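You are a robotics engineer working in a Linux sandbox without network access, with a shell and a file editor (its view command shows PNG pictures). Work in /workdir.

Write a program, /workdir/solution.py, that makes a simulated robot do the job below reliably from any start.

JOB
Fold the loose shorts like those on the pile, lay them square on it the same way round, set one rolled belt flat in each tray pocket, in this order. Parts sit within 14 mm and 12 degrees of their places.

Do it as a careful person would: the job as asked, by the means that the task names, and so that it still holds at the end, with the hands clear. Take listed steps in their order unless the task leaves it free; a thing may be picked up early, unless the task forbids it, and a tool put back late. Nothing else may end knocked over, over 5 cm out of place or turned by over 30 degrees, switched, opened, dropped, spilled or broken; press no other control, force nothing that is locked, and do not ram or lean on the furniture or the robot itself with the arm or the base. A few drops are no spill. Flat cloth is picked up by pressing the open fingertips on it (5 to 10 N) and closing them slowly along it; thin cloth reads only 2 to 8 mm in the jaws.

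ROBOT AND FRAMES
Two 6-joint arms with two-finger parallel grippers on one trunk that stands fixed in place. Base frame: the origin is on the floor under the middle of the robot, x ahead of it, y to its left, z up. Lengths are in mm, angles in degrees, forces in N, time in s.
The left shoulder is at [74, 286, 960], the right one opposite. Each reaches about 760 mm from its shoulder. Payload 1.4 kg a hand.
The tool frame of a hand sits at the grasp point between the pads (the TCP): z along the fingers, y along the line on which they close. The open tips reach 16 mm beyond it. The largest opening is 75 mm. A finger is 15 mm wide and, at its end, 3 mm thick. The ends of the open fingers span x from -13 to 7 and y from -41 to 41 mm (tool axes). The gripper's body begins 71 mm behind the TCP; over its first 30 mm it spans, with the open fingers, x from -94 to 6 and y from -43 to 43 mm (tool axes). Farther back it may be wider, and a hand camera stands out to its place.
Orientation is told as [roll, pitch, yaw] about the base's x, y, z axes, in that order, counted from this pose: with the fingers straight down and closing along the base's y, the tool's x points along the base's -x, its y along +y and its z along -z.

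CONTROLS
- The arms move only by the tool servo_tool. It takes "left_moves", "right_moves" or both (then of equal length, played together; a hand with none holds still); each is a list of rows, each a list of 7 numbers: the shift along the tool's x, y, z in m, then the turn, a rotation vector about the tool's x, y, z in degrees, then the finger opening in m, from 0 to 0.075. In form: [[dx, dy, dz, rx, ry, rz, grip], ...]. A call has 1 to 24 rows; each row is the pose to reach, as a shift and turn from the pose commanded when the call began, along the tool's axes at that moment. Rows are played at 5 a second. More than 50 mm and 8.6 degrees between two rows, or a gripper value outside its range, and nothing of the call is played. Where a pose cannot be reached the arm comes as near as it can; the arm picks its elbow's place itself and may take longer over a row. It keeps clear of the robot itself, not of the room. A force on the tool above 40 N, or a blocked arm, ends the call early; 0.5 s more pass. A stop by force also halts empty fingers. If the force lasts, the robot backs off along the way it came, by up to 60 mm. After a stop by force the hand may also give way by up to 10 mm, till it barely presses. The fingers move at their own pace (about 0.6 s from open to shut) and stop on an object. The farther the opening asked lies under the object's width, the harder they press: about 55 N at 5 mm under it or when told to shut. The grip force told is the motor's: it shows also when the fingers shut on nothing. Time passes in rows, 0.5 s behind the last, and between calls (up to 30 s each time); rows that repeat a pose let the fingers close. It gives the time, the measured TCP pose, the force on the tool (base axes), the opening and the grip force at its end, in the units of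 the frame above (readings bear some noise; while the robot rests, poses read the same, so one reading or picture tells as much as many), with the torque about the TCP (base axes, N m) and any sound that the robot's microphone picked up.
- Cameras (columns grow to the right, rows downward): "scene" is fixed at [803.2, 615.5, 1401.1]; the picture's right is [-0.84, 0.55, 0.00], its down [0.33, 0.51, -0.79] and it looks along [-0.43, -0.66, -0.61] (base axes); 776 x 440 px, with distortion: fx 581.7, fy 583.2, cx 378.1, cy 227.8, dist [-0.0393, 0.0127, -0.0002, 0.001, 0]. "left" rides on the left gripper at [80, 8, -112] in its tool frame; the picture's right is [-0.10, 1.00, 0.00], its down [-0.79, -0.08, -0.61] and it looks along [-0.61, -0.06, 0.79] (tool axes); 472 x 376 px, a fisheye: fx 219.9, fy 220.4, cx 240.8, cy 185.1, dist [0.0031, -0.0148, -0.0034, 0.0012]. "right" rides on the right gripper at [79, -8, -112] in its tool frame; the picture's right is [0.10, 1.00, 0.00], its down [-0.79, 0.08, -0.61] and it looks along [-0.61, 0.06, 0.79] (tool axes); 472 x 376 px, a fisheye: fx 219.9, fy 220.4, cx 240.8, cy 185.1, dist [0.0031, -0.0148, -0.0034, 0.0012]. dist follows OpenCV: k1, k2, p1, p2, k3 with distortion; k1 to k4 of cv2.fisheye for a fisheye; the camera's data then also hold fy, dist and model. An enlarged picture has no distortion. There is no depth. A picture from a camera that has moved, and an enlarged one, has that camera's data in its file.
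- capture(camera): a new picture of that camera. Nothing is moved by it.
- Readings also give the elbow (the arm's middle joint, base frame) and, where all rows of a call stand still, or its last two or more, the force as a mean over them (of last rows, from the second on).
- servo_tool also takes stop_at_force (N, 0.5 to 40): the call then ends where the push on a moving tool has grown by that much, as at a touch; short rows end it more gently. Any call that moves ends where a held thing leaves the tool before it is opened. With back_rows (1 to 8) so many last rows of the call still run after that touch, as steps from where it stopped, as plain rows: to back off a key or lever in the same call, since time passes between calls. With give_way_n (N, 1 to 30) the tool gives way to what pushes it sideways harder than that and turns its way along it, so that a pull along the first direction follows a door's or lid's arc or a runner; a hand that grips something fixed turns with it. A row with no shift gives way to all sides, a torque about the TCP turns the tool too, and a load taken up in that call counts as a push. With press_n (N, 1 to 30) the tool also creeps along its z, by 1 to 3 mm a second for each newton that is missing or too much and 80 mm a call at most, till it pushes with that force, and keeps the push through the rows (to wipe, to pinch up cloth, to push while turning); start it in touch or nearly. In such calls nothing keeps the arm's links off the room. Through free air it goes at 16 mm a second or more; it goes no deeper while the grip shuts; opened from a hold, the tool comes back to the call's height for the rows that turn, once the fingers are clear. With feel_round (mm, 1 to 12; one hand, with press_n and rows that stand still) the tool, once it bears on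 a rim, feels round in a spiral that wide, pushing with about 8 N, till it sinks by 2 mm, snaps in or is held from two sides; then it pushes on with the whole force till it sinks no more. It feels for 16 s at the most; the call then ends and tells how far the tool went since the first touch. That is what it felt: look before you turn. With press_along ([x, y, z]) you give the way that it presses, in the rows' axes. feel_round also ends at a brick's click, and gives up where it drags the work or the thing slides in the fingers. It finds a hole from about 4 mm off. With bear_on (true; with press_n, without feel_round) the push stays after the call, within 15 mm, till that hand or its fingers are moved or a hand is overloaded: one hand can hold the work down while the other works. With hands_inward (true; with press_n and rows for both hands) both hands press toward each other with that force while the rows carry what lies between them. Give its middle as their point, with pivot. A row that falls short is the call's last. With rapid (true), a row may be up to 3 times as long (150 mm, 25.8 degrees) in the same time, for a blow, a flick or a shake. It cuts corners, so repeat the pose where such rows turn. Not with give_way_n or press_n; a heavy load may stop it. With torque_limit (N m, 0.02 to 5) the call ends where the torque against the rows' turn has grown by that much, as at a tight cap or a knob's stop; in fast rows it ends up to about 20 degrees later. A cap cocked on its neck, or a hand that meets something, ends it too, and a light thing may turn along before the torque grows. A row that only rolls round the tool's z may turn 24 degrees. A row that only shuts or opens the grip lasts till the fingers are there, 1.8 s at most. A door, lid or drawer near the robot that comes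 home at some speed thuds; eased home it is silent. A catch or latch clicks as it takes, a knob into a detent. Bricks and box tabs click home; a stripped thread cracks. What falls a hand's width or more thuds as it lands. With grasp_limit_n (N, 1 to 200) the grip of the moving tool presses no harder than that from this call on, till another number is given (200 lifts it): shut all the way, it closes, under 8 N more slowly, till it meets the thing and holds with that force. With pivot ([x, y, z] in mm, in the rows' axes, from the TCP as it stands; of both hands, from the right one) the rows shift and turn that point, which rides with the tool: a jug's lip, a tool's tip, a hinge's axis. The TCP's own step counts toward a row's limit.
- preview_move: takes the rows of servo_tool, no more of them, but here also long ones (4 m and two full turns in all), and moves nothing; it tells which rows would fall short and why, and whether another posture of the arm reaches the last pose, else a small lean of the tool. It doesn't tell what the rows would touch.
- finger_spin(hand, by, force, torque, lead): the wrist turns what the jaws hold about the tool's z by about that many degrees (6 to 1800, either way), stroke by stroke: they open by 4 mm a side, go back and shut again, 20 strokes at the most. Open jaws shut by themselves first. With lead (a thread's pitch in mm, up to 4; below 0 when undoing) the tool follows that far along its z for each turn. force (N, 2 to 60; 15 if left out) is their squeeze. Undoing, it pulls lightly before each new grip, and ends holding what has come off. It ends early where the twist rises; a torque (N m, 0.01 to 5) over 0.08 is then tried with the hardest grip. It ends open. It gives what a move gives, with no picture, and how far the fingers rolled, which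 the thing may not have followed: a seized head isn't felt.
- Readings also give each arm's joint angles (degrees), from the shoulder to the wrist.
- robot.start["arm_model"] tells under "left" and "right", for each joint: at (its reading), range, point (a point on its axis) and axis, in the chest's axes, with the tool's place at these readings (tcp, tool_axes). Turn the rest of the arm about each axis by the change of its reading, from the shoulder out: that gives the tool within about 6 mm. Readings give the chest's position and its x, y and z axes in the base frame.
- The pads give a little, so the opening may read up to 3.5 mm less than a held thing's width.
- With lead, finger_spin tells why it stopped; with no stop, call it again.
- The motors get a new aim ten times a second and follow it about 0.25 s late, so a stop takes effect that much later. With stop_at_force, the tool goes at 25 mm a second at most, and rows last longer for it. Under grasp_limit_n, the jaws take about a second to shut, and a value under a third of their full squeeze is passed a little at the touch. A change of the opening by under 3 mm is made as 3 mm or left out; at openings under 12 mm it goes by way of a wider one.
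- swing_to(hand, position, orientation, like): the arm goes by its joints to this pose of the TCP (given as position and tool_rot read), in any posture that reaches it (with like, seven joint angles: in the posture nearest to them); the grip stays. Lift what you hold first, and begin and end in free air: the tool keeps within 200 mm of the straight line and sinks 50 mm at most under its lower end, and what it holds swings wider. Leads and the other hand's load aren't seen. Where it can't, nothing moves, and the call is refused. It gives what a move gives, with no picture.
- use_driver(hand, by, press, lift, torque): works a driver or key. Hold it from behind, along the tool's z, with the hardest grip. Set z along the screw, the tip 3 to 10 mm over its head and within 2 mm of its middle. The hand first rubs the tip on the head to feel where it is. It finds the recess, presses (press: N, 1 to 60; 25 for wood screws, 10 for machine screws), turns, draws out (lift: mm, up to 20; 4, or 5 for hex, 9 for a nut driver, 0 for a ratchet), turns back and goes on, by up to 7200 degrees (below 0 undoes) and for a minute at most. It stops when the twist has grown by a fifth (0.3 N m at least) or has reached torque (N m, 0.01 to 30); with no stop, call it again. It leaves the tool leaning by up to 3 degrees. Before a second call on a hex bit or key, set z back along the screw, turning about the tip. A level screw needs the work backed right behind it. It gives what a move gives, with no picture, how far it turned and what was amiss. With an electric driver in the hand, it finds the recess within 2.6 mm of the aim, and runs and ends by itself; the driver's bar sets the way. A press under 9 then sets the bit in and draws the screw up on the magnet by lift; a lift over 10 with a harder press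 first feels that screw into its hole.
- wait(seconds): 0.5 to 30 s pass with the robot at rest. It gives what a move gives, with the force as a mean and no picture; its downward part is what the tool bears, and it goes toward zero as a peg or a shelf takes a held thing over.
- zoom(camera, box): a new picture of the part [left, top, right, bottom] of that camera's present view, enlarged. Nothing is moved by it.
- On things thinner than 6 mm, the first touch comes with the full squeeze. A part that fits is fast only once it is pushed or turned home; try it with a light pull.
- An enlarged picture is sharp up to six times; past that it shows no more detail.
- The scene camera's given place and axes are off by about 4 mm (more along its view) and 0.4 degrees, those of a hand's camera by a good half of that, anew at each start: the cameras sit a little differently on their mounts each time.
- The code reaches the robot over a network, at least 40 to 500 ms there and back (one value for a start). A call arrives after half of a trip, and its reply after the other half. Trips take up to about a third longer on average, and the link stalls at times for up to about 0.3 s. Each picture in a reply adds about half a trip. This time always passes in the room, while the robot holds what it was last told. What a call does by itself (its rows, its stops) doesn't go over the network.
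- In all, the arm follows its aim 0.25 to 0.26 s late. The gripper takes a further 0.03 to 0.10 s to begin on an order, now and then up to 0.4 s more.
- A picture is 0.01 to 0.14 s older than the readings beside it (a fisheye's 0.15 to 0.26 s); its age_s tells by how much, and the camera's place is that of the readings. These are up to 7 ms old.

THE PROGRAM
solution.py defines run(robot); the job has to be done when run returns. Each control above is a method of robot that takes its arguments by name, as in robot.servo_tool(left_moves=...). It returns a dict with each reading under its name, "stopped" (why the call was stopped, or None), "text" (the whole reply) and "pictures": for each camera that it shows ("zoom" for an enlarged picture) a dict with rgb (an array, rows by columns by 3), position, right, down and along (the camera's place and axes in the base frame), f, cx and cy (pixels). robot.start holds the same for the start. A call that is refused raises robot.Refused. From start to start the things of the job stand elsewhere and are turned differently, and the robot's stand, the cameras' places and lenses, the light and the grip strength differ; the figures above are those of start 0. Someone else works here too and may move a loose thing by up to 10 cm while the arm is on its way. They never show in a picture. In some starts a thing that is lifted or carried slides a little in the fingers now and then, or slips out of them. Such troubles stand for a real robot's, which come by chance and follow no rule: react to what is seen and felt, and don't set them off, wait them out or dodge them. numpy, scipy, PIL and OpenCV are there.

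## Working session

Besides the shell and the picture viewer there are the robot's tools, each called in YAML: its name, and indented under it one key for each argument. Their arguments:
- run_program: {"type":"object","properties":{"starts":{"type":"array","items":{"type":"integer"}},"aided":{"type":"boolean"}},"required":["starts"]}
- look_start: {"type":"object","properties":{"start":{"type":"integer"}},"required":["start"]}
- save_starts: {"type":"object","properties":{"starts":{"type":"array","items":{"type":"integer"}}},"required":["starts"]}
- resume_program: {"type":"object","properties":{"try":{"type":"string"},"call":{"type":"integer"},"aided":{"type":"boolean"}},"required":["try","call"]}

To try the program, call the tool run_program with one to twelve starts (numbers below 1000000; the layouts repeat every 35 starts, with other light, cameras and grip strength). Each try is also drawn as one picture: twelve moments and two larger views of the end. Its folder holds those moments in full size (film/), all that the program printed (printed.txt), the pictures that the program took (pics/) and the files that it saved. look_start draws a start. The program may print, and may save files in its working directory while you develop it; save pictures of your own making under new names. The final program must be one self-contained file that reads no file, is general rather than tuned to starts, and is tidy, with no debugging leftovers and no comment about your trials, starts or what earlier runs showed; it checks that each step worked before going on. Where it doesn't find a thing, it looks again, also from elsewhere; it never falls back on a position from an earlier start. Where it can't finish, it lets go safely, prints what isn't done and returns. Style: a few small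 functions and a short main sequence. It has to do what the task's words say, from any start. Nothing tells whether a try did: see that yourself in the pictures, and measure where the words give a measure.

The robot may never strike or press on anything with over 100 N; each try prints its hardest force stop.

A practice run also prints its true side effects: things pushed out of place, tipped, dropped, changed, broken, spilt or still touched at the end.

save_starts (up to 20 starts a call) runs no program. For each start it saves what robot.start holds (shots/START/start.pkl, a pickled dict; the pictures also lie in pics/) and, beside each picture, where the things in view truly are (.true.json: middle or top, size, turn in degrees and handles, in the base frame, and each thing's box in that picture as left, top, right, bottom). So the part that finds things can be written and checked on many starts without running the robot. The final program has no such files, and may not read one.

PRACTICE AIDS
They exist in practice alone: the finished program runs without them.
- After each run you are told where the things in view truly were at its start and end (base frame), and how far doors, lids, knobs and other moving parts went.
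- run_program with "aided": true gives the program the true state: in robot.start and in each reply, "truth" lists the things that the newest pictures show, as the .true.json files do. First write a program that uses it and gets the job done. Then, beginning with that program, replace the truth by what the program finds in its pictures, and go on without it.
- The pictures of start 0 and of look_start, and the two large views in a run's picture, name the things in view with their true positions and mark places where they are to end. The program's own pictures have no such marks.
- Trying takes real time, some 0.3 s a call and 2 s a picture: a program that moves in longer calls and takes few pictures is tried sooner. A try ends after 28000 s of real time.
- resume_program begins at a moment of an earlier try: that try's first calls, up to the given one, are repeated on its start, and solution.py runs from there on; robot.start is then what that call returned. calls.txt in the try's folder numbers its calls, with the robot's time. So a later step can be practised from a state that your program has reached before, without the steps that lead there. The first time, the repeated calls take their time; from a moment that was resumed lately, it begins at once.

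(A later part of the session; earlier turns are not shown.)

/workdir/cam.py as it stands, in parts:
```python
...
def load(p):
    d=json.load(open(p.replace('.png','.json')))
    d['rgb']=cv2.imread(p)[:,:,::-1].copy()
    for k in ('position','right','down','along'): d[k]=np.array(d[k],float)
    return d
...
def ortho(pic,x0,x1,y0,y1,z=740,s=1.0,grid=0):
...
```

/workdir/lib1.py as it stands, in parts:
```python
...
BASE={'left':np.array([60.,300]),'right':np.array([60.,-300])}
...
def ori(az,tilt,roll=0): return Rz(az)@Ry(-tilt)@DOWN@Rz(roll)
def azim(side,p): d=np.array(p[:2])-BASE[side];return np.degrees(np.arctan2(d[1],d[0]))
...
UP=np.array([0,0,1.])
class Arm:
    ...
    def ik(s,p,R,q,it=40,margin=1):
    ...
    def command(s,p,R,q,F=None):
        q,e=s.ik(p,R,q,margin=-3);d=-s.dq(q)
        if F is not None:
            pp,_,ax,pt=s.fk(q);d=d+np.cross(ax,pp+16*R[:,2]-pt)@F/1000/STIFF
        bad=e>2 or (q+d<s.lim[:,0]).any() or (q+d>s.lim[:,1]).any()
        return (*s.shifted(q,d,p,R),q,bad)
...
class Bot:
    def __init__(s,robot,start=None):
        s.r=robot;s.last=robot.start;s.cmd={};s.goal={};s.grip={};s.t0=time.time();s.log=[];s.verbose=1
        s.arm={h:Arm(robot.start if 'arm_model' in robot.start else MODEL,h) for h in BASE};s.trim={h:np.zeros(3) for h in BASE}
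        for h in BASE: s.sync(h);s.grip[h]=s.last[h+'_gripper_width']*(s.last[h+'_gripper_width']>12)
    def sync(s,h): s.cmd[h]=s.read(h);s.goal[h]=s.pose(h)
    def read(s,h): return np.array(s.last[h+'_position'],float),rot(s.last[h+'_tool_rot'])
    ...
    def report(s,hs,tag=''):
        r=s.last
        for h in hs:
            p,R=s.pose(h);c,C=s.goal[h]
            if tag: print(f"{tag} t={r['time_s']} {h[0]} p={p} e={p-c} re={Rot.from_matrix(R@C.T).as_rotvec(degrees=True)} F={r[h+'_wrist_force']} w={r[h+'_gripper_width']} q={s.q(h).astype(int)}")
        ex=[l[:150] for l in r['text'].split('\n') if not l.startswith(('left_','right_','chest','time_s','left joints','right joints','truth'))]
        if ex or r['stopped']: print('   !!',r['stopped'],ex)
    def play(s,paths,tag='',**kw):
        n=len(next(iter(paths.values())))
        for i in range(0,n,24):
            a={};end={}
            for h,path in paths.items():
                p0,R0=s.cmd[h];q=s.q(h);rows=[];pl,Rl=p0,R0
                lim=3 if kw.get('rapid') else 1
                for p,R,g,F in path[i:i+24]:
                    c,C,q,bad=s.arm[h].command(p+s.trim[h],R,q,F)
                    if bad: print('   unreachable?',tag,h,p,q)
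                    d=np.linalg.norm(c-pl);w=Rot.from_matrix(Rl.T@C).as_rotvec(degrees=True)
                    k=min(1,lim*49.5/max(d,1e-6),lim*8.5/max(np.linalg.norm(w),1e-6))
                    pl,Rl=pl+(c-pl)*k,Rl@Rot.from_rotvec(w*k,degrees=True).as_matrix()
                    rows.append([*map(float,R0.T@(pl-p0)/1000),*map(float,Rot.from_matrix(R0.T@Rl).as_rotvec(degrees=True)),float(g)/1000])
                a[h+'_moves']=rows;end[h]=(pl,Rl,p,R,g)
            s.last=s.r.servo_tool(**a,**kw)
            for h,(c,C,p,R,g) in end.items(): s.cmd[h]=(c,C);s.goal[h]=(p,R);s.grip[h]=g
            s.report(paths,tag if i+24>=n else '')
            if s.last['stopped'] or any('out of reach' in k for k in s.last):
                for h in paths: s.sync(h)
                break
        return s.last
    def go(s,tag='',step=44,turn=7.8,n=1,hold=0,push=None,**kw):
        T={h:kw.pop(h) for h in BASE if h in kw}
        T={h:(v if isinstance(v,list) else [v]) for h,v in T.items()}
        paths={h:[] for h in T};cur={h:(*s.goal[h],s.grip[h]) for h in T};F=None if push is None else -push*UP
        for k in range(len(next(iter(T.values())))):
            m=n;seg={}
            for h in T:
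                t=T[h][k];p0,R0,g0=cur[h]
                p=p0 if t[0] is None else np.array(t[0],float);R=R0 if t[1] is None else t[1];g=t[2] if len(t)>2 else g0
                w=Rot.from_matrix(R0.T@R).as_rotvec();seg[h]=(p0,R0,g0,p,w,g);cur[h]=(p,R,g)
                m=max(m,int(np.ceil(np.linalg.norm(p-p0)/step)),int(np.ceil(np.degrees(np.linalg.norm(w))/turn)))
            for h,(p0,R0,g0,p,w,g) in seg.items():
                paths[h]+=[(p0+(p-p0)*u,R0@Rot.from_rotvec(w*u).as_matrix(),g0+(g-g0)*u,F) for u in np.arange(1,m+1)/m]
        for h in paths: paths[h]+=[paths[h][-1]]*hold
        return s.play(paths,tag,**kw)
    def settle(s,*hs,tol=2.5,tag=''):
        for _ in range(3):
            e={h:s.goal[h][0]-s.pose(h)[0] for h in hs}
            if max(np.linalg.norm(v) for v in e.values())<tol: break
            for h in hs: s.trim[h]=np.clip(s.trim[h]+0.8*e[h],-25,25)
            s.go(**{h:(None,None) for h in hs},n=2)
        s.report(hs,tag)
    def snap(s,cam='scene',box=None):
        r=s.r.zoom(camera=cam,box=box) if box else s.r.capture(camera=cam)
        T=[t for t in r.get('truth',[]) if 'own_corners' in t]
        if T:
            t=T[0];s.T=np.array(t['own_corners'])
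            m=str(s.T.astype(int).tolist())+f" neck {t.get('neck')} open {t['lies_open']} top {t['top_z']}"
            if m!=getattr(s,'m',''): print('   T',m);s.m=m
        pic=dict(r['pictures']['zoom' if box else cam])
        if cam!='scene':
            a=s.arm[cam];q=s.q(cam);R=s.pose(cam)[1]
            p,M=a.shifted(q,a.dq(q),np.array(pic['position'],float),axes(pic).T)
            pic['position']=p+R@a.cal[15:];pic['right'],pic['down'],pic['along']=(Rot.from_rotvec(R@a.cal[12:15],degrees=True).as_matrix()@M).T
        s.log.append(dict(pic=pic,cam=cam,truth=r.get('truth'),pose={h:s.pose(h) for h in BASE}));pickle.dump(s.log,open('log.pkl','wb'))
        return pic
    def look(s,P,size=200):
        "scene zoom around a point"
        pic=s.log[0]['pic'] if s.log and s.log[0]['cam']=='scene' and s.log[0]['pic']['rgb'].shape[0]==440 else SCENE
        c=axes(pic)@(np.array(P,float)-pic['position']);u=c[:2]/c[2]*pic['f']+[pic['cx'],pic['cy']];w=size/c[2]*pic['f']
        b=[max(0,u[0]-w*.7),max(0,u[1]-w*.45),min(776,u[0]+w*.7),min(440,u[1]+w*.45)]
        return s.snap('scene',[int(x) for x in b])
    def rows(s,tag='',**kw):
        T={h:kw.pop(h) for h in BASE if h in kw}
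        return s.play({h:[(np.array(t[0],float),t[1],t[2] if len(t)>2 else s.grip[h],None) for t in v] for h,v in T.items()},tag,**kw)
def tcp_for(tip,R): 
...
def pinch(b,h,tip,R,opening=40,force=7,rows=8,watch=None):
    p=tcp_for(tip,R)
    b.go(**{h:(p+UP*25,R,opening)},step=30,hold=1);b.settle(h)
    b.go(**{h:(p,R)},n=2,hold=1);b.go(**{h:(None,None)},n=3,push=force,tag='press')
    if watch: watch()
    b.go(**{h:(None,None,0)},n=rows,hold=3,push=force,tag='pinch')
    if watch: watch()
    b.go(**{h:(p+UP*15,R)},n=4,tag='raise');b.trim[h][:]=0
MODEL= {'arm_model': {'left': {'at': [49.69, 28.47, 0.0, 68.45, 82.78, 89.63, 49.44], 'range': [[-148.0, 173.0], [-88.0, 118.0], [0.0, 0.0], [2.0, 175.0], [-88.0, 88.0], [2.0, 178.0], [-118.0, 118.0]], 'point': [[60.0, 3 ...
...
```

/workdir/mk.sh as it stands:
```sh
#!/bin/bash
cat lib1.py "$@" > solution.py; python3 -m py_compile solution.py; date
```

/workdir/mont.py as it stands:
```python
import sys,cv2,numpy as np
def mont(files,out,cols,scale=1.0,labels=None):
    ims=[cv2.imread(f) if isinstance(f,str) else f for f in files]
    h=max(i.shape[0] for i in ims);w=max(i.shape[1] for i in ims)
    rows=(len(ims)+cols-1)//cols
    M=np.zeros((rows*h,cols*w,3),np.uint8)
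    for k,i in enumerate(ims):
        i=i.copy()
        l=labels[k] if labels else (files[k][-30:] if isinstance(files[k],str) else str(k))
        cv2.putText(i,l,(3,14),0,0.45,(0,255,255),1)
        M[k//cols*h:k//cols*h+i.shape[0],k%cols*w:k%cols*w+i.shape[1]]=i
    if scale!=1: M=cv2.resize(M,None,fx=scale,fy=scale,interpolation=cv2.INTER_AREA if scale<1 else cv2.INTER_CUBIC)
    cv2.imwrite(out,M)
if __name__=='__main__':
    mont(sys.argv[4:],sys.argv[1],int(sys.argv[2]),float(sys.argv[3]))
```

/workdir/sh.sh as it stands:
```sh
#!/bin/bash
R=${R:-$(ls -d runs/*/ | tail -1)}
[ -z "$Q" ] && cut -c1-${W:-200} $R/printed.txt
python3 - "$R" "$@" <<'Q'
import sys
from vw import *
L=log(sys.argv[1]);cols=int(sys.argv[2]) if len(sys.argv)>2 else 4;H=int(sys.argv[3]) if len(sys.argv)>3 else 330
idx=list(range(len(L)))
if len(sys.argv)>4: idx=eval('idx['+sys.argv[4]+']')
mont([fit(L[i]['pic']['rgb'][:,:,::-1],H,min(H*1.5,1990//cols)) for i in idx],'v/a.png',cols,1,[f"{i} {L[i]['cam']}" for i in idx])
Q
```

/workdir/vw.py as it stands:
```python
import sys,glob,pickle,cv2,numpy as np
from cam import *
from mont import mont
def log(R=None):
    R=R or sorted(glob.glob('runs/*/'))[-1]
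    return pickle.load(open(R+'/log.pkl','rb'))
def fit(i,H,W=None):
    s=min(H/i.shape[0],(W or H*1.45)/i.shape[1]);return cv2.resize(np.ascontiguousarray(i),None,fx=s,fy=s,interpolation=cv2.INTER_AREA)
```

View /workdir/v/a.png

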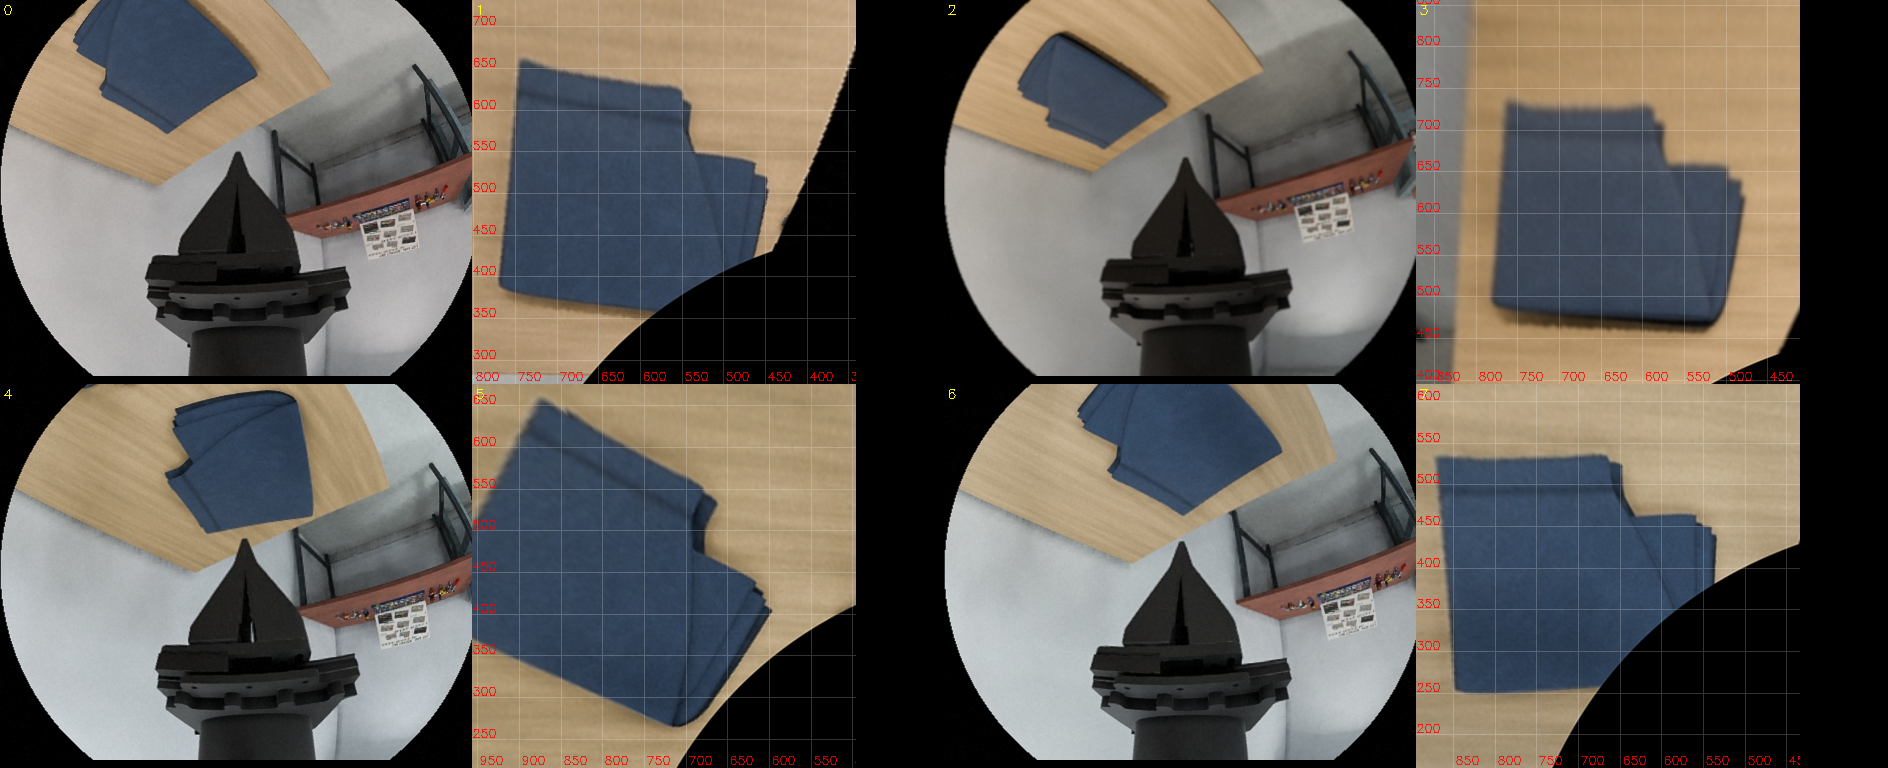

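```bash
cd /workdir; python3 - <<'E'
from vw import *
ims=[]
L=log('runs/018_start5')
ims+=[fit(L[-2]['pic']['rgb'][:,:,::-1],480,660)]
for f in ['runs/018_start5/film/11_26s.png','runs/018_start5/film/10_26s.png']:
    ims.append(fit(cv2.imread(f),480,660))
import os
print(os.listdir('runs/009_start5/pics'),os.listdir('runs/010_start5/pics'),os.listdir('runs/013_start5/pics'),os.listdir('runs/012_start5/pics'))
for r in ['009','010','012','013']:
    for f in sorted(glob.glob(f'runs/{r}_start5/pics/*.png'))[-3:]:
        ims.append(fit(cv2.imread(f),330,480))
mont(ims[:3],'v/a.png',3,1);mont(ims[3:],'v/b.png',4,1)
E
```

```text
['056_right.png', '054_scene.json', '056_right.json', '042_scene.png', '044_right.png', '048_zoom.json', '055_left.png', '054_scene.png', '041_right.json', '050_right.json', '046_right.png', '044_right.json', '042_scene.json', '055_left.json', '048_zoom.png', '050_right.png', '041_right.png', '046_right.json'] ['047_right.json', '042_right.png', '043_scene.json', '047_right.png', '051_right.json', '049_zoom.json', '045_right.json', '055_scene.png', '042_right.json', '056_left.json', '049_zoom.png', '057_right.json', '051_right.png', '057_right.png', '055_scene.json', '056_left.png', '043_scene.png', '045_right.png'] ['079_left.json', '079_left.png', '069_right.json', '062_zoom.png', '078_zoom.json', '062_zoom.json', '068_zoom.png', '073_right.png', '059_zoom.png', '066_scene.json', '059_zoom.json', '078_zoom.png', '072_zoom.json', '073_right.json', '066_scene.png', '072_zoom.png', '068_zoom.json', '069_right.png'] ['064_zoom.json', '062_zoom.png', '062_zoom.json', '068_zoom.png', '064_zoom.png', '059_zoom.png', '059_zoom.json', '068_zoom.json']
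```

View /workdir/v/a.png

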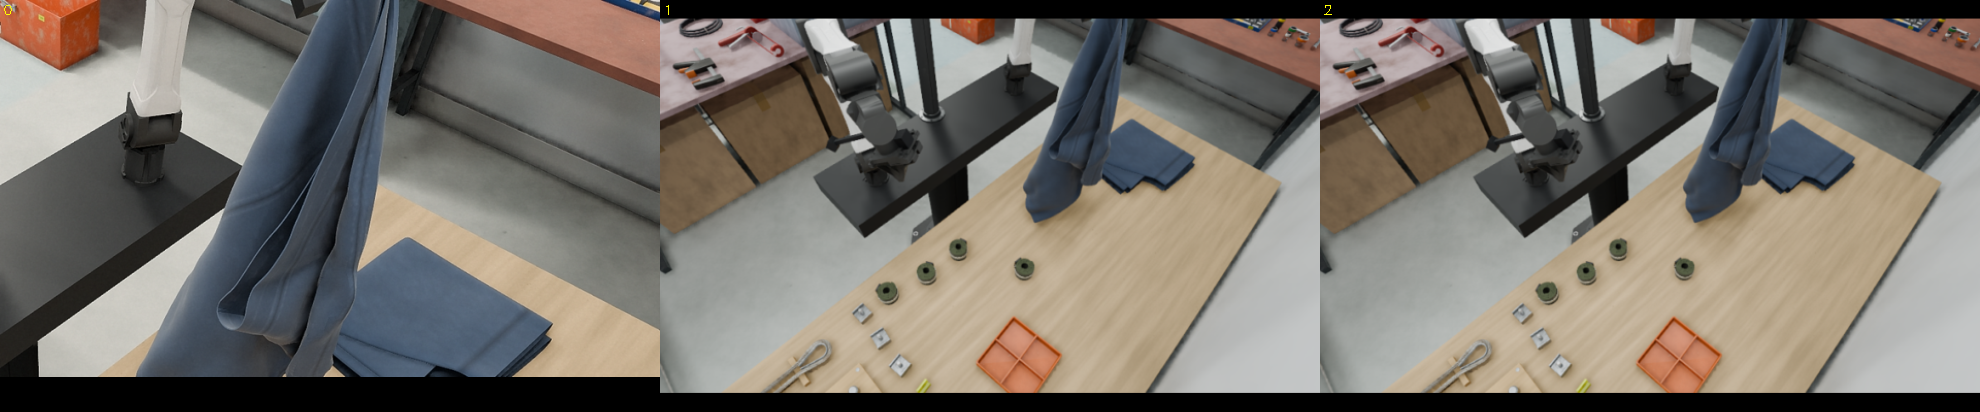

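View /workdir/v/b.png

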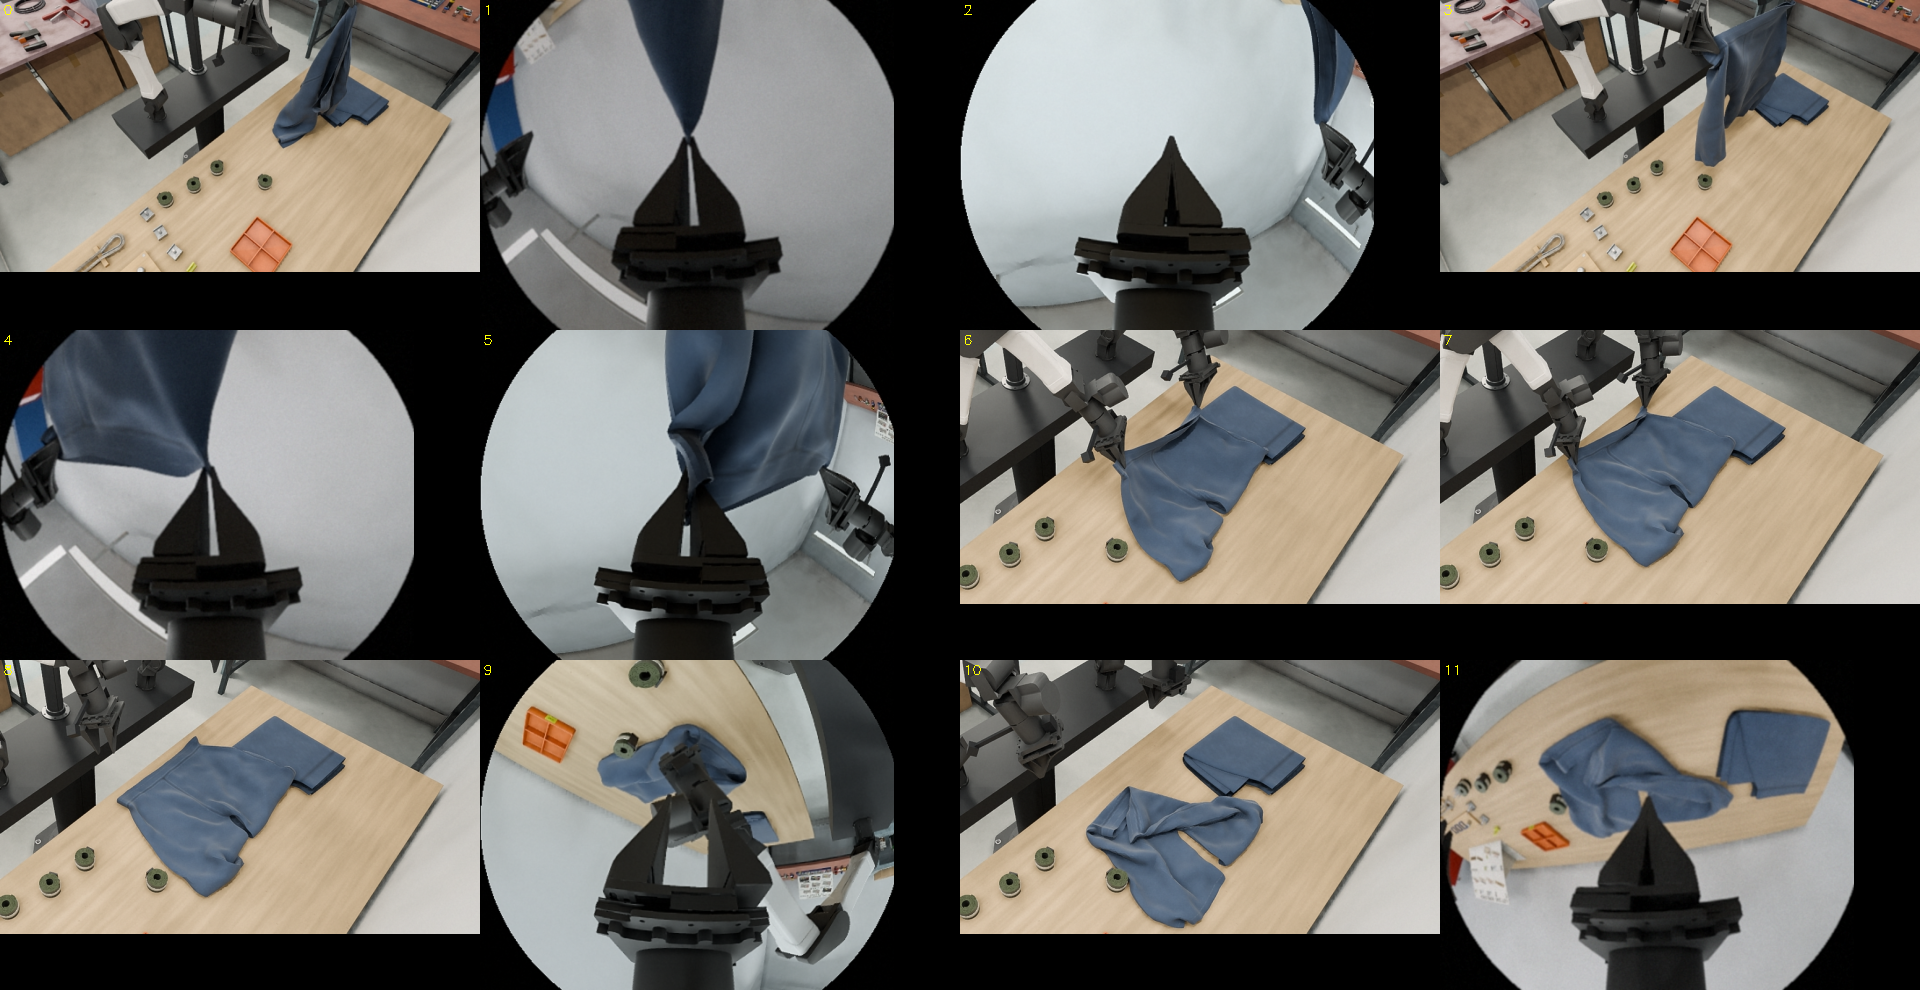

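```bash
cd /workdir; python3 - <<'E'
s=open('lib1.py').read()
s=s.replace("'left joints','right joints','truth'))]","'left joints','right joints','truth','stops so far'))]")
s=s.replace("""cur={h:(*s.goal[h],s.grip[h]) for h in T};F=None if push is None else -push*UP""","""cur={h:(*s.goal[h],s.grip[h]) for h in T};f0={h:s.push[h] for h in T}""")
s=s.replace("""g0+(g-g0)*u,F) for u in np.arange(1,m+1)/m]
""","""g0+(g-g0)*u,-UP*(f0[h]+(push-f0[h])*u)) for u in np.arange(1,m+1)/m];f0[h]=s.push[h]=push
""")
s=s.replace("hold=0,push=None,","hold=0,push=0,")
s=s.replace("s.trim={h:np.zeros(3) for h in BASE}","s.trim={h:np.zeros(3) for h in BASE};s.push={h:0 for h in BASE}")
s=s.replace("def sync(s,h): s.cmd[h]=s.read(h);","def sync(s,h): s.push[h]=0;s.cmd[h]=s.read(h);")
s=s.replace("b.go(**{h:(p,R)},n=2,hold=1);b.go(**{h:(None,None)},n=3,push=force,tag='press')","b.go(**{h:(p,R)},n=4);b.go(**{h:(None,None)},n=8,push=force,tag='press')")
s=s.replace("""if m!=getattr(s,'m',''): print('   T',m);s.m=m""","""s.N=np.array(t.get('neck'));s.tr=t
            if m!=getattr(s,'m','') and s.verbose: print('   T',m);s.m=m""")
open('lib1.py','w').write(s)
E
cat > e8.py <<'E'
def run(robot):
    b=Bot(robot)
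    b.go(left=([480,40,1440],ori(-62,108)),right=([300,-290,1080],ori(40,80),75),turn=4,step=25,hold=14,tag='turn')
    b.look([470,0,1150],400)
    B=b.T[2];A=b.T[3];d=A-B;az=np.degrees(np.arctan2(d[1],d[0]));print('az',az)
    R=ori(az,85)
    b.go(right=(B-R[:,2]*140+UP*18,R),hold=2,tag='pre');b.settle('right')
    b.snap('right');B=b.T[2]
    b.go(right=(B-R[:,2]*60+UP*18,R),hold=2);b.snap('right');b.look(B,200)
E
./mk.sh e8.py
```

```text
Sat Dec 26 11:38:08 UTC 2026
```

resume_program:
  try: "018_start5"
  call: 18
  aided: true

```text
start 5: the program ran to its end; ended at 37 s after 8 calls; force stops 1, the hardest at 40 N; side effects: work shorts is still touched; picture: runs/019_start5/film.png
truly, at the start (base frame, mm): blue work shorts middle [489.0, 44.0, 773.0], its own corners (two of the hem, then the upper outer ends) [[443.0, 60.0, 741.0], [441.0, -54.0, 741.0], [548.0, -76.0, 747.0], [583.0, 44.0, 742.0]], the middle of its top edge [511.0, -30.0, 741.0], 18% lying open; orange tray middle [680.0, -356.0, 751.0], turned -85.0 degrees; rolled belt middle [352.0, -369.0, 758.0], turned -151.0 degrees; rolled belt middle [323.0, -481.0, 758.0], turned -66.0 degrees; rolled belt middle [530.0, -169.0, 758.0], turned -95.0 degrees; rolled belt middle [359.0, -256.0, 758.0], turned -165.0 degrees; clip body middle [320.0, -560.0, 759.0], turned -86.0 degrees; clip body middle [405.0, -564.0, 759.0], turned -97.0 degrees; clip body middle [490.0, -568.0, 759.0], turned -81.0 degrees; lot tag middle [565.0, -560.0, 759.0], turned -82.0 degrees
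truly, at the end (base frame, mm): blue work shorts middle [479.0, 28.0, 1120.0], its own corners (two of the hem, then the upper outer ends) [[533.0, -29.0, 994.0], [407.0, 8.0, 790.0], [408.0, -40.0, 1108.0], [481.0, 19.0, 1447.0]], the middle of its top edge [460.0, -38.0, 1258.0], 12% lying open; orange tray middle [680.0, -356.0, 751.0], turned -85.0 degrees; rolled belt middle [352.0, -369.0, 758.0], turned -151.0 degrees; rolled belt middle [323.0, -481.0, 758.0], turned -66.0 degrees; rolled belt middle [530.0, -169.0, 758.0], turned -95.0 degrees; rolled belt middle [359.0, -256.0, 758.0], turned -165.0 degrees
   !! None ['left hand out of reach, approached as far as the arm can: row 15 (row 15: the arm is stretched; short by 5.0 mm and 2.0 degrees)']
   T [[538, -27, 994], [403, 4, 790], [413, -47, 1108], [482, 18, 1447]] neck [465.0, -40.0, 1257.0] open 0.12 top 1461.0
az 43.29018595585847
pre t=32.6 r p=[ 309.3 -142.5 1135.6] e=[-2.2  0.1 -2.7] re=[0.1 0.2 0.4] F=[-0.6, -1.7, -3.0] w=74.6 q=[ 19 -46 135   8  66   0]
   T [[534, -29, 994], [408, 7, 790], [409, -41, 1108], [481, 19, 1447]] neck [461.0, -39.0, 1258.0] open 0.12 top 1461.0
   T [[536, -26, 994], [404, 5, 790], [413, -46, 1109], [481, 19, 1447]] neck [465.0, -40.0, 1258.0] open 0.12 top 1461.0
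   T [[534, -28, 994], [406, 8, 790], [409, -41, 1109], [481, 19, 1447]] neck [461.0, -39.0, 1258.0] open 0.12 top 1461.0
```

```bash
cd /workdir; Q=1 ./sh.sh 4 400
```

```text
(no output)
```

View /workdir/v/a.png

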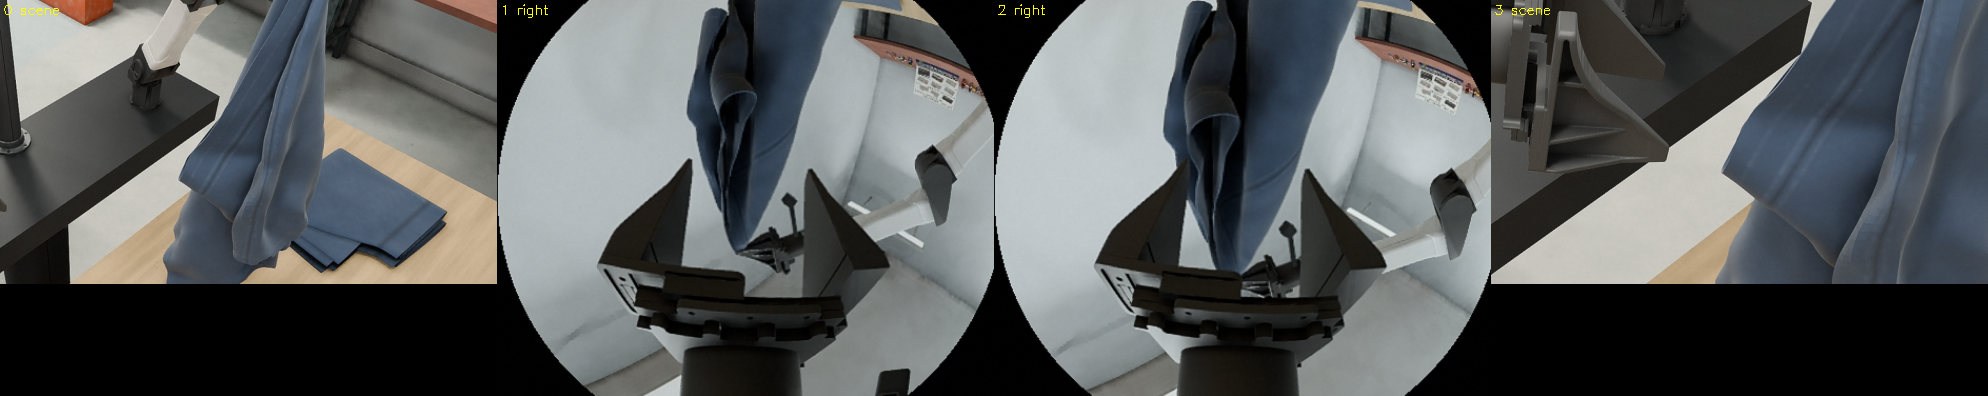

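```bash
cd /workdir; python3 - <<'E'
s=open('lib1.py').read()
s=s.replace("    def sync(s,h):","""        s.load={h:0 for h in BASE};s.states=[]
        if STATE: s.cmd,s.goal,s.grip,s.trim,s.push,s.load=pickle.loads(STATE)
    def sync(s,h):""")
s=s.replace("""                for h in paths: s.sync(h)
                break
""","""                for h in paths: s.sync(h)
            s.states.append((s.last['time_s'],pickle.dumps((s.cmd,s.goal,s.grip,s.trim,s.push,s.load))));pickle.dump(s.states,open('states.pkl','wb'))
            if s.last['stopped'] or any('out of reach' in k for k in s.last): break
""")
s=s.replace("hold=0,push=0,","hold=0,push=0,load=None,")
s=s.replace("        paths={h:[] for h in T};","        if load is not None: s.load.update({h:load for h in T})\n        paths={h:[] for h in T};")
s=s.replace("(push-f0[h])*u)) for u in np.arange(1,m+1)/m];f0[h]=s.push[h]=push","(push-s.load[h]-f0[h])*u)) for u in np.arange(1,m+1)/m];f0[h]=s.push[h]=push-s.load[h]")
s=s.replace("s.grip[h],None) for t in v]","s.grip[h],UP*s.load[h]) for t in v]")
open('lib1.py','w').write(s)
E
cat > mk.sh <<'E'
#!/bin/bash
# mk.sh e.py [run [call]]
python3 - "$@" <<'Q'
import sys,pickle,glob,os
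st=None
if len(sys.argv)>2:
    R=glob.glob(f'runs/{sys.argv[2]}*')[0];calls=[l.split() for l in open(R+'/calls.txt')]
    c=int(sys.argv[3]) if len(sys.argv)>3 else int(calls[-1][0]);t=[float(l[1]) for l in calls if int(l[0])==c][0]
    S=[s for s in pickle.load(open(R+'/states.pkl','rb')) if s[0]<=t+0.05];st=S[-1][1];print(R,'call',c,'t',t,S[-1][0])
open('solution.py','w').write(open('lib1.py').read()+f'STATE={st!r}\n'+open(sys.argv[1]).read())
Q
E
cat > reach.py <<'E'
exec(open('lib1.py').read())
ARM={h:Arm(MODEL,h) for h in BASE}
def ok(h,p,R,m=2):
    a=ARM[h];az=azim(h,p);best=1e9
    for q0 in ([az*(-1 if h=='left' else 1),20,80,40,90,0],[az*(-1 if h=='left' else 1),-20,110,0,90,0]):
        q,e=a.ik(np.array(p,float),R,np.array(q0,float),it=60,margin=m)
        if e<1: return q
    return None
if __name__=='__main__':
    for z in (1000,1100,1230,1300):
        print(z,{t:(lambda l:(l[0],l[-1]) if l else None)([r for r in range(120,760,20) if ok('left',[60+r,300,z],ori(0,t)) is not None]) for t in (15,30,45,60,75,90)})
E
python3 reach.py; cat runs/019_start5/calls.txt | tail -9
```

```text
1000 {15: (120, 460), 30: (120, 540), 45: (120, 600), 60: (120, 680), 75: (200, 720), 90: (320, 740)}
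1100 {15: None, 30: (140, 440), 45: (120, 540), 60: (120, 620), 75: (120, 680), 90: (200, 740)}
1230 {15: None, 30: None, 45: None, 60: (120, 480), 75: (120, 580), 90: (120, 660)}
1300 {15: None, 30: None, 45: None, 60: (260, 320), 75: (120, 500), 90: (120, 600)}
18 26.0 s capture
19 30.1 s servo_tool
20 30.4 s zoom
21 32.6 s servo_tool
22 33.9 s servo_tool
23 34.2 s capture
24 36.0 s servo_tool
25 36.4 s capture
26 36.9 s zoom
```

```bash
cd /workdir; cat > e9.py <<'E'
def run(robot):
    b=Bot(robot)
    b.load['left']=3.5;b.push['left']=-3.5;b.cmd['left']=b.arm['left'].command(*b.goal['left'],b.q('left'),UP*3.5)[:2]
    B=np.array([411,-43,1108.]);R=ori(43,65);up=-R[:,0]
    b.go(right=[(B-R[:,2]*50+up*17,R),(B+R[:,2]*4+up*17,R)],step=20,hold=1,tag='in')
    b.snap('right');b.look(B,150)
    b.go(right=(None,None,0),n=5,hold=2,tag='shut');b.look(B,150)
    yc=60
    b.load['left']=1.8;b.load['right']=1.8
    b.go(left=[([440,130,1380],ori(-35,95)),([330,yc+178,1250],ori(-15,66))],right=[([400,-90,1200],ori(30,70,-45)),([330,yc-178,1250],ori(10,66,-90))],step=30,hold=2,tag='S2')
    b.look([330,yc,1050],450);b.snap('right')
    def both(x,z,t): return ([x,yc+178,z],ori(-5,t)),([x,yc-178,z],ori(5,t,-90))
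    P=[both(240,1225,62),both(420,1000,35),both(590,790,25),both(610,765,25)]
    b.go(left=P[0][0],right=P[0][1],step=25)
    b.go(left=[p[0] for p in P[1:]],right=[p[1] for p in P[1:]],step=35,load=0,hold=1,tag='laid')
    b.look([430,yc,740],450)
    b.go(left=(None,None,25),right=(None,None,25),n=2,hold=1)
    b.go(left=[([625,yc+200,800],None),([480,330,1000],ori(-20,25))],right=[([625,yc-200,800],None),([400,-260,1000],ori(30,25,-30))],tag='away')
    b.look([430,yc,740],450)
E
./mk.sh e9.py
```

```text
(no output)
```

resume_program:
  try: "019_start5"
  call: 26
  aided: true

```text
start 5: the program ran to its end; ended at 66 s after 14 calls; force stops 0; side effects: none; picture: runs/020_start5/film.png
truly, at the start (base frame, mm): blue work shorts middle [489.0, 44.0, 773.0], its own corners (two of the hem, then the upper outer ends) [[443.0, 60.0, 741.0], [441.0, -54.0, 741.0], [548.0, -76.0, 747.0], [583.0, 44.0, 742.0]], the middle of its top edge [511.0, -30.0, 741.0], 18% lying open; orange tray middle [680.0, -356.0, 751.0], turned -85.0 degrees; rolled belt middle [352.0, -369.0, 758.0], turned -151.0 degrees; rolled belt middle [323.0, -481.0, 758.0], turned -66.0 degrees; rolled belt middle [530.0, -169.0, 758.0], turned -95.0 degrees; rolled belt middle [359.0, -256.0, 758.0], turned -165.0 degrees; clip body middle [320.0, -560.0, 759.0], turned -86.0 degrees; clip body middle [405.0, -564.0, 759.0], turned -97.0 degrees; clip body middle [490.0, -568.0, 759.0], turned -81.0 degrees; lot tag middle [565.0, -560.0, 759.0], turned -82.0 degrees
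truly, at the end (base frame, mm): blue work shorts middle [419.0, 28.0, 744.0], its own corners (two of the hem, then the upper outer ends) [[244.0, 263.0, 742.0], [255.0, -170.0, 741.0], [636.0, -179.0, 755.0], [652.0, 185.0, 750.0]], the middle of its top edge [639.0, -2.0, 742.0], 81% lying open; orange tray middle [680.0, -356.0, 751.0], turned -85.0 degrees; rolled belt middle [352.0, -369.0, 758.0], turned -151.0 degrees; rolled belt middle [323.0, -481.0, 758.0], turned -66.0 degrees; rolled belt middle [530.0, -169.0, 758.0], turned -95.0 degrees; rolled belt middle [359.0, -256.0, 758.0], turned -165.0 degrees; folded work shorts middle [532.0, 429.0, 764.0], turned -93.0 degrees; folded work shorts middle [523.0, 420.0, 748.0], turned -95.0 degrees; clip body middle [405.0, -564.0, 759.0], turned -97.0 degrees; clip body middle [320.0, -560.0, 759.0], turned -86.0 degrees; clip body middle [490.0, -568.0, 759.0], turned -81.0 degrees; lot tag middle [565.0, -560.0, 759.0], turned -82.0 degrees
in t=39.4 r p=[ 421.3  -35.3 1123.4] e=[2.4 0.3 1.6] re=[0.1 0.1 0.2] F=[-1.7, -1.8, -0.4] w=74.6 q=[33 -2 96 23 82 -2]
   T [[535, -20, 992], [411, -17, 791], [414, -51, 1109], [481, 19, 1447]] neck [473.0, -46.0, 1259.0] open 0.12 top 1461.0
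   T [[550, -14, 994], [404, 5, 791], [433, -62, 1108], [481, 19, 1447]] neck [479.0, -44.0, 1258.0] open 0.12 top 1461.0
shut t=43.6 r p=[ 422.9  -34.4 1125.4] e=[4.  1.2 3.7] re=[ 0.4 -0.4  0.2] F=[0.2, -0.9, -0.1] w=1.8 q=[33 -2 96 22 82 -2]
   T [[539, -21, 993], [413, 0, 790], [412, -39, 1107], [481, 19, 1447]] neck [465.0, -39.0, 1258.0] open 0.12 top 1461.0
S2 t=48.1 l p=[ 332.5  233.5 1257.9] e=[ 2.5 -4.5  7.9] re=[-0.4  0.6 -2.7] F=[1.8, -1.2, 1.4] w=2.6 q=[ 10 -24  77  58  83  -3]
S2 t=48.1 r p=[ 330.6 -112.1 1254. ] e=[0.6 5.9 4. ] re=[ 2.  -0.4  0.5] F=[1.2, 0.2, -3.7] w=1.8 q=[ 61 -10  79  56 135 -61]
   T [[355, 281, 791], [347, -183, 789], [330, -121, 1260], [347, 225, 1240]] neck [385.0, 54.0, 1193.0] open 0.15 top 1260.0
   T [[335, 276, 790], [330, -177, 788], [330, -121, 1260], [347, 225, 1240]] neck [384.0, 54.0, 1192.0] open 0.14 top 1260.0
   unreachable?  right [ 240. -118. 1225.] [ 82.   -8.   75.4  89.7 149.4 -26.2]
   !! None ['right hand out of reach, approached as far as the arm can: row 4 (row 4: joint 4 at its end (1 is at the shoulder); short by 7.0 mm and 0.0 degrees)']
laid t=55.5 l p=[617.5 236.9 777.3] e=[ 7.5 -1.1 12.3] re=[-3.1 -1.1 -0.4] F=[-5.1, -3.2, 0.0] w=2.6 q=[ 6 59 61 30 87  0]
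laid t=55.5 r p=[ 623.5 -113.4  786. ] e=[13.5  4.6 21. ] re=[ 2.2 -1.8  1.7] F=[-6.4, 1.8, -0.4] w=1.8 q=[ 24  64  55  34  97 -71]
   T [[237, 269, 741], [254, -170, 741], [628, -124, 790], [626, 230, 763]] neck [629.0, 58.0, 742.0] open 0.81 top 794.0
away t=65.2 l p=[ 484.7  346.8 1007.3] e=[ 4.7 16.8  7.3] re=[ 0.5 -1.4  1.8] F=[5.8, -0.1, 1.6] w=24.7 q=[ -7  19  76  57  80 -24]
away t=65.2 r p=[ 410.6 -271.7 1016. ] e=[ 10.6 -11.7  16. ] re=[-1.4 -1.9 -0.7] F=[0.0, -0.3, -0.1] w=25.0 q=[  6   2  95  59  83 -49]
   T [[244, 263, 742], [255, -170, 741], [636, -179, 755], [652, 185, 750]] neck [639.0, -2.0, 742.0] open 0.81 top 785.0
```

```bash
cd /workdir; Q=1 ./sh.sh 4 360
```

```text
(no output)
```

View /workdir/v/a.png

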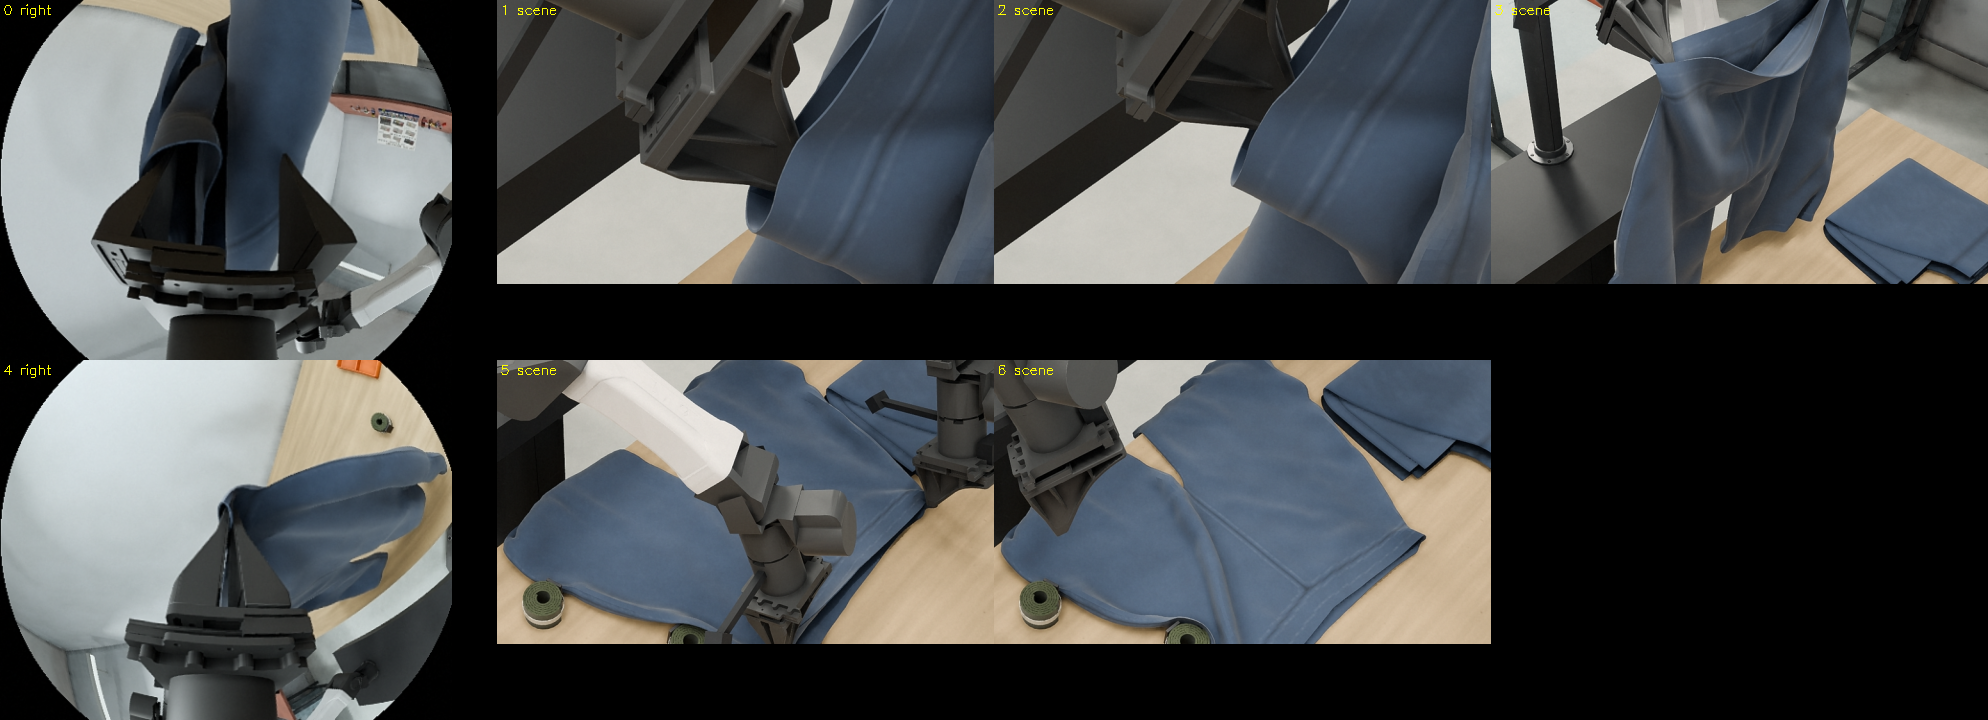

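```bash
cd /workdir; ls runs/020_start5/film; python3 - <<'E'
from vw import *
L=log('runs/020_start5')
im=cv2.imread(sorted(glob.glob('runs/020_start5/film/*.png'))[-1])
o=ortho(L[-1]['pic'],150,720,-300,420,742,1.2,50)
mont([fit(im,480,900),o],'v/a.png',2,1)
E
```

```text
00_25s.png
01_33s.png
02_33s.png
03_39s.png
04_39s.png
05_48s.png
06_48s.png
07_55s.png
08_55s.png
09_62s.png
10_62s.png
11_66s.png
```

View /workdir/v/a.png

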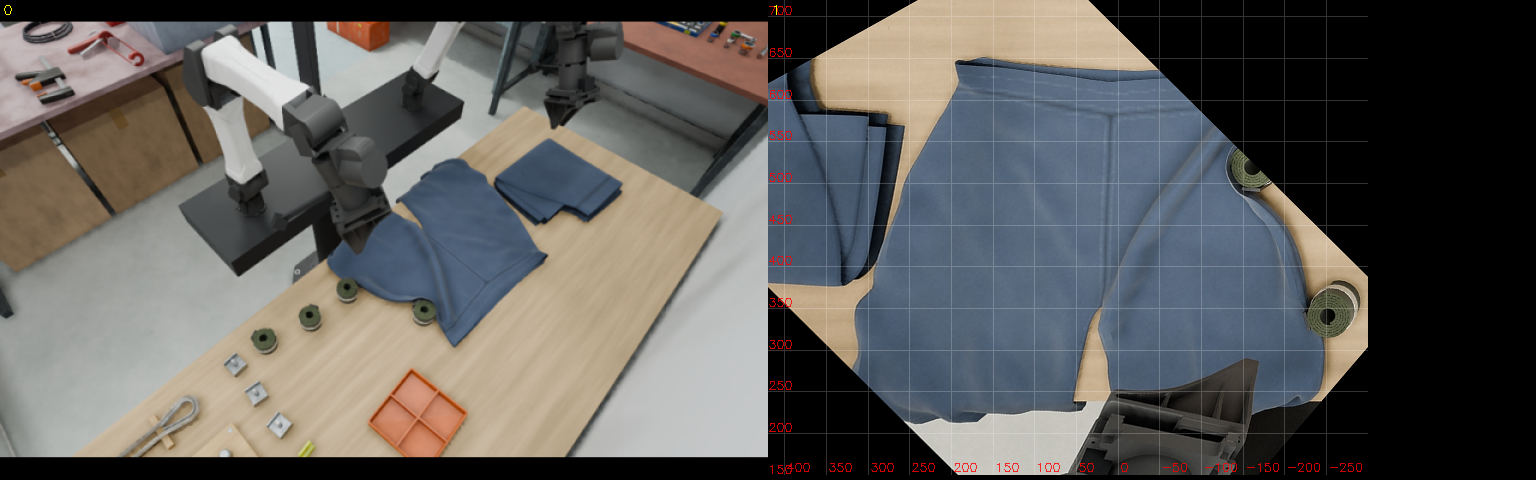

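```bash
cd /workdir; python3 lay.py
```

```text
(no output)
```

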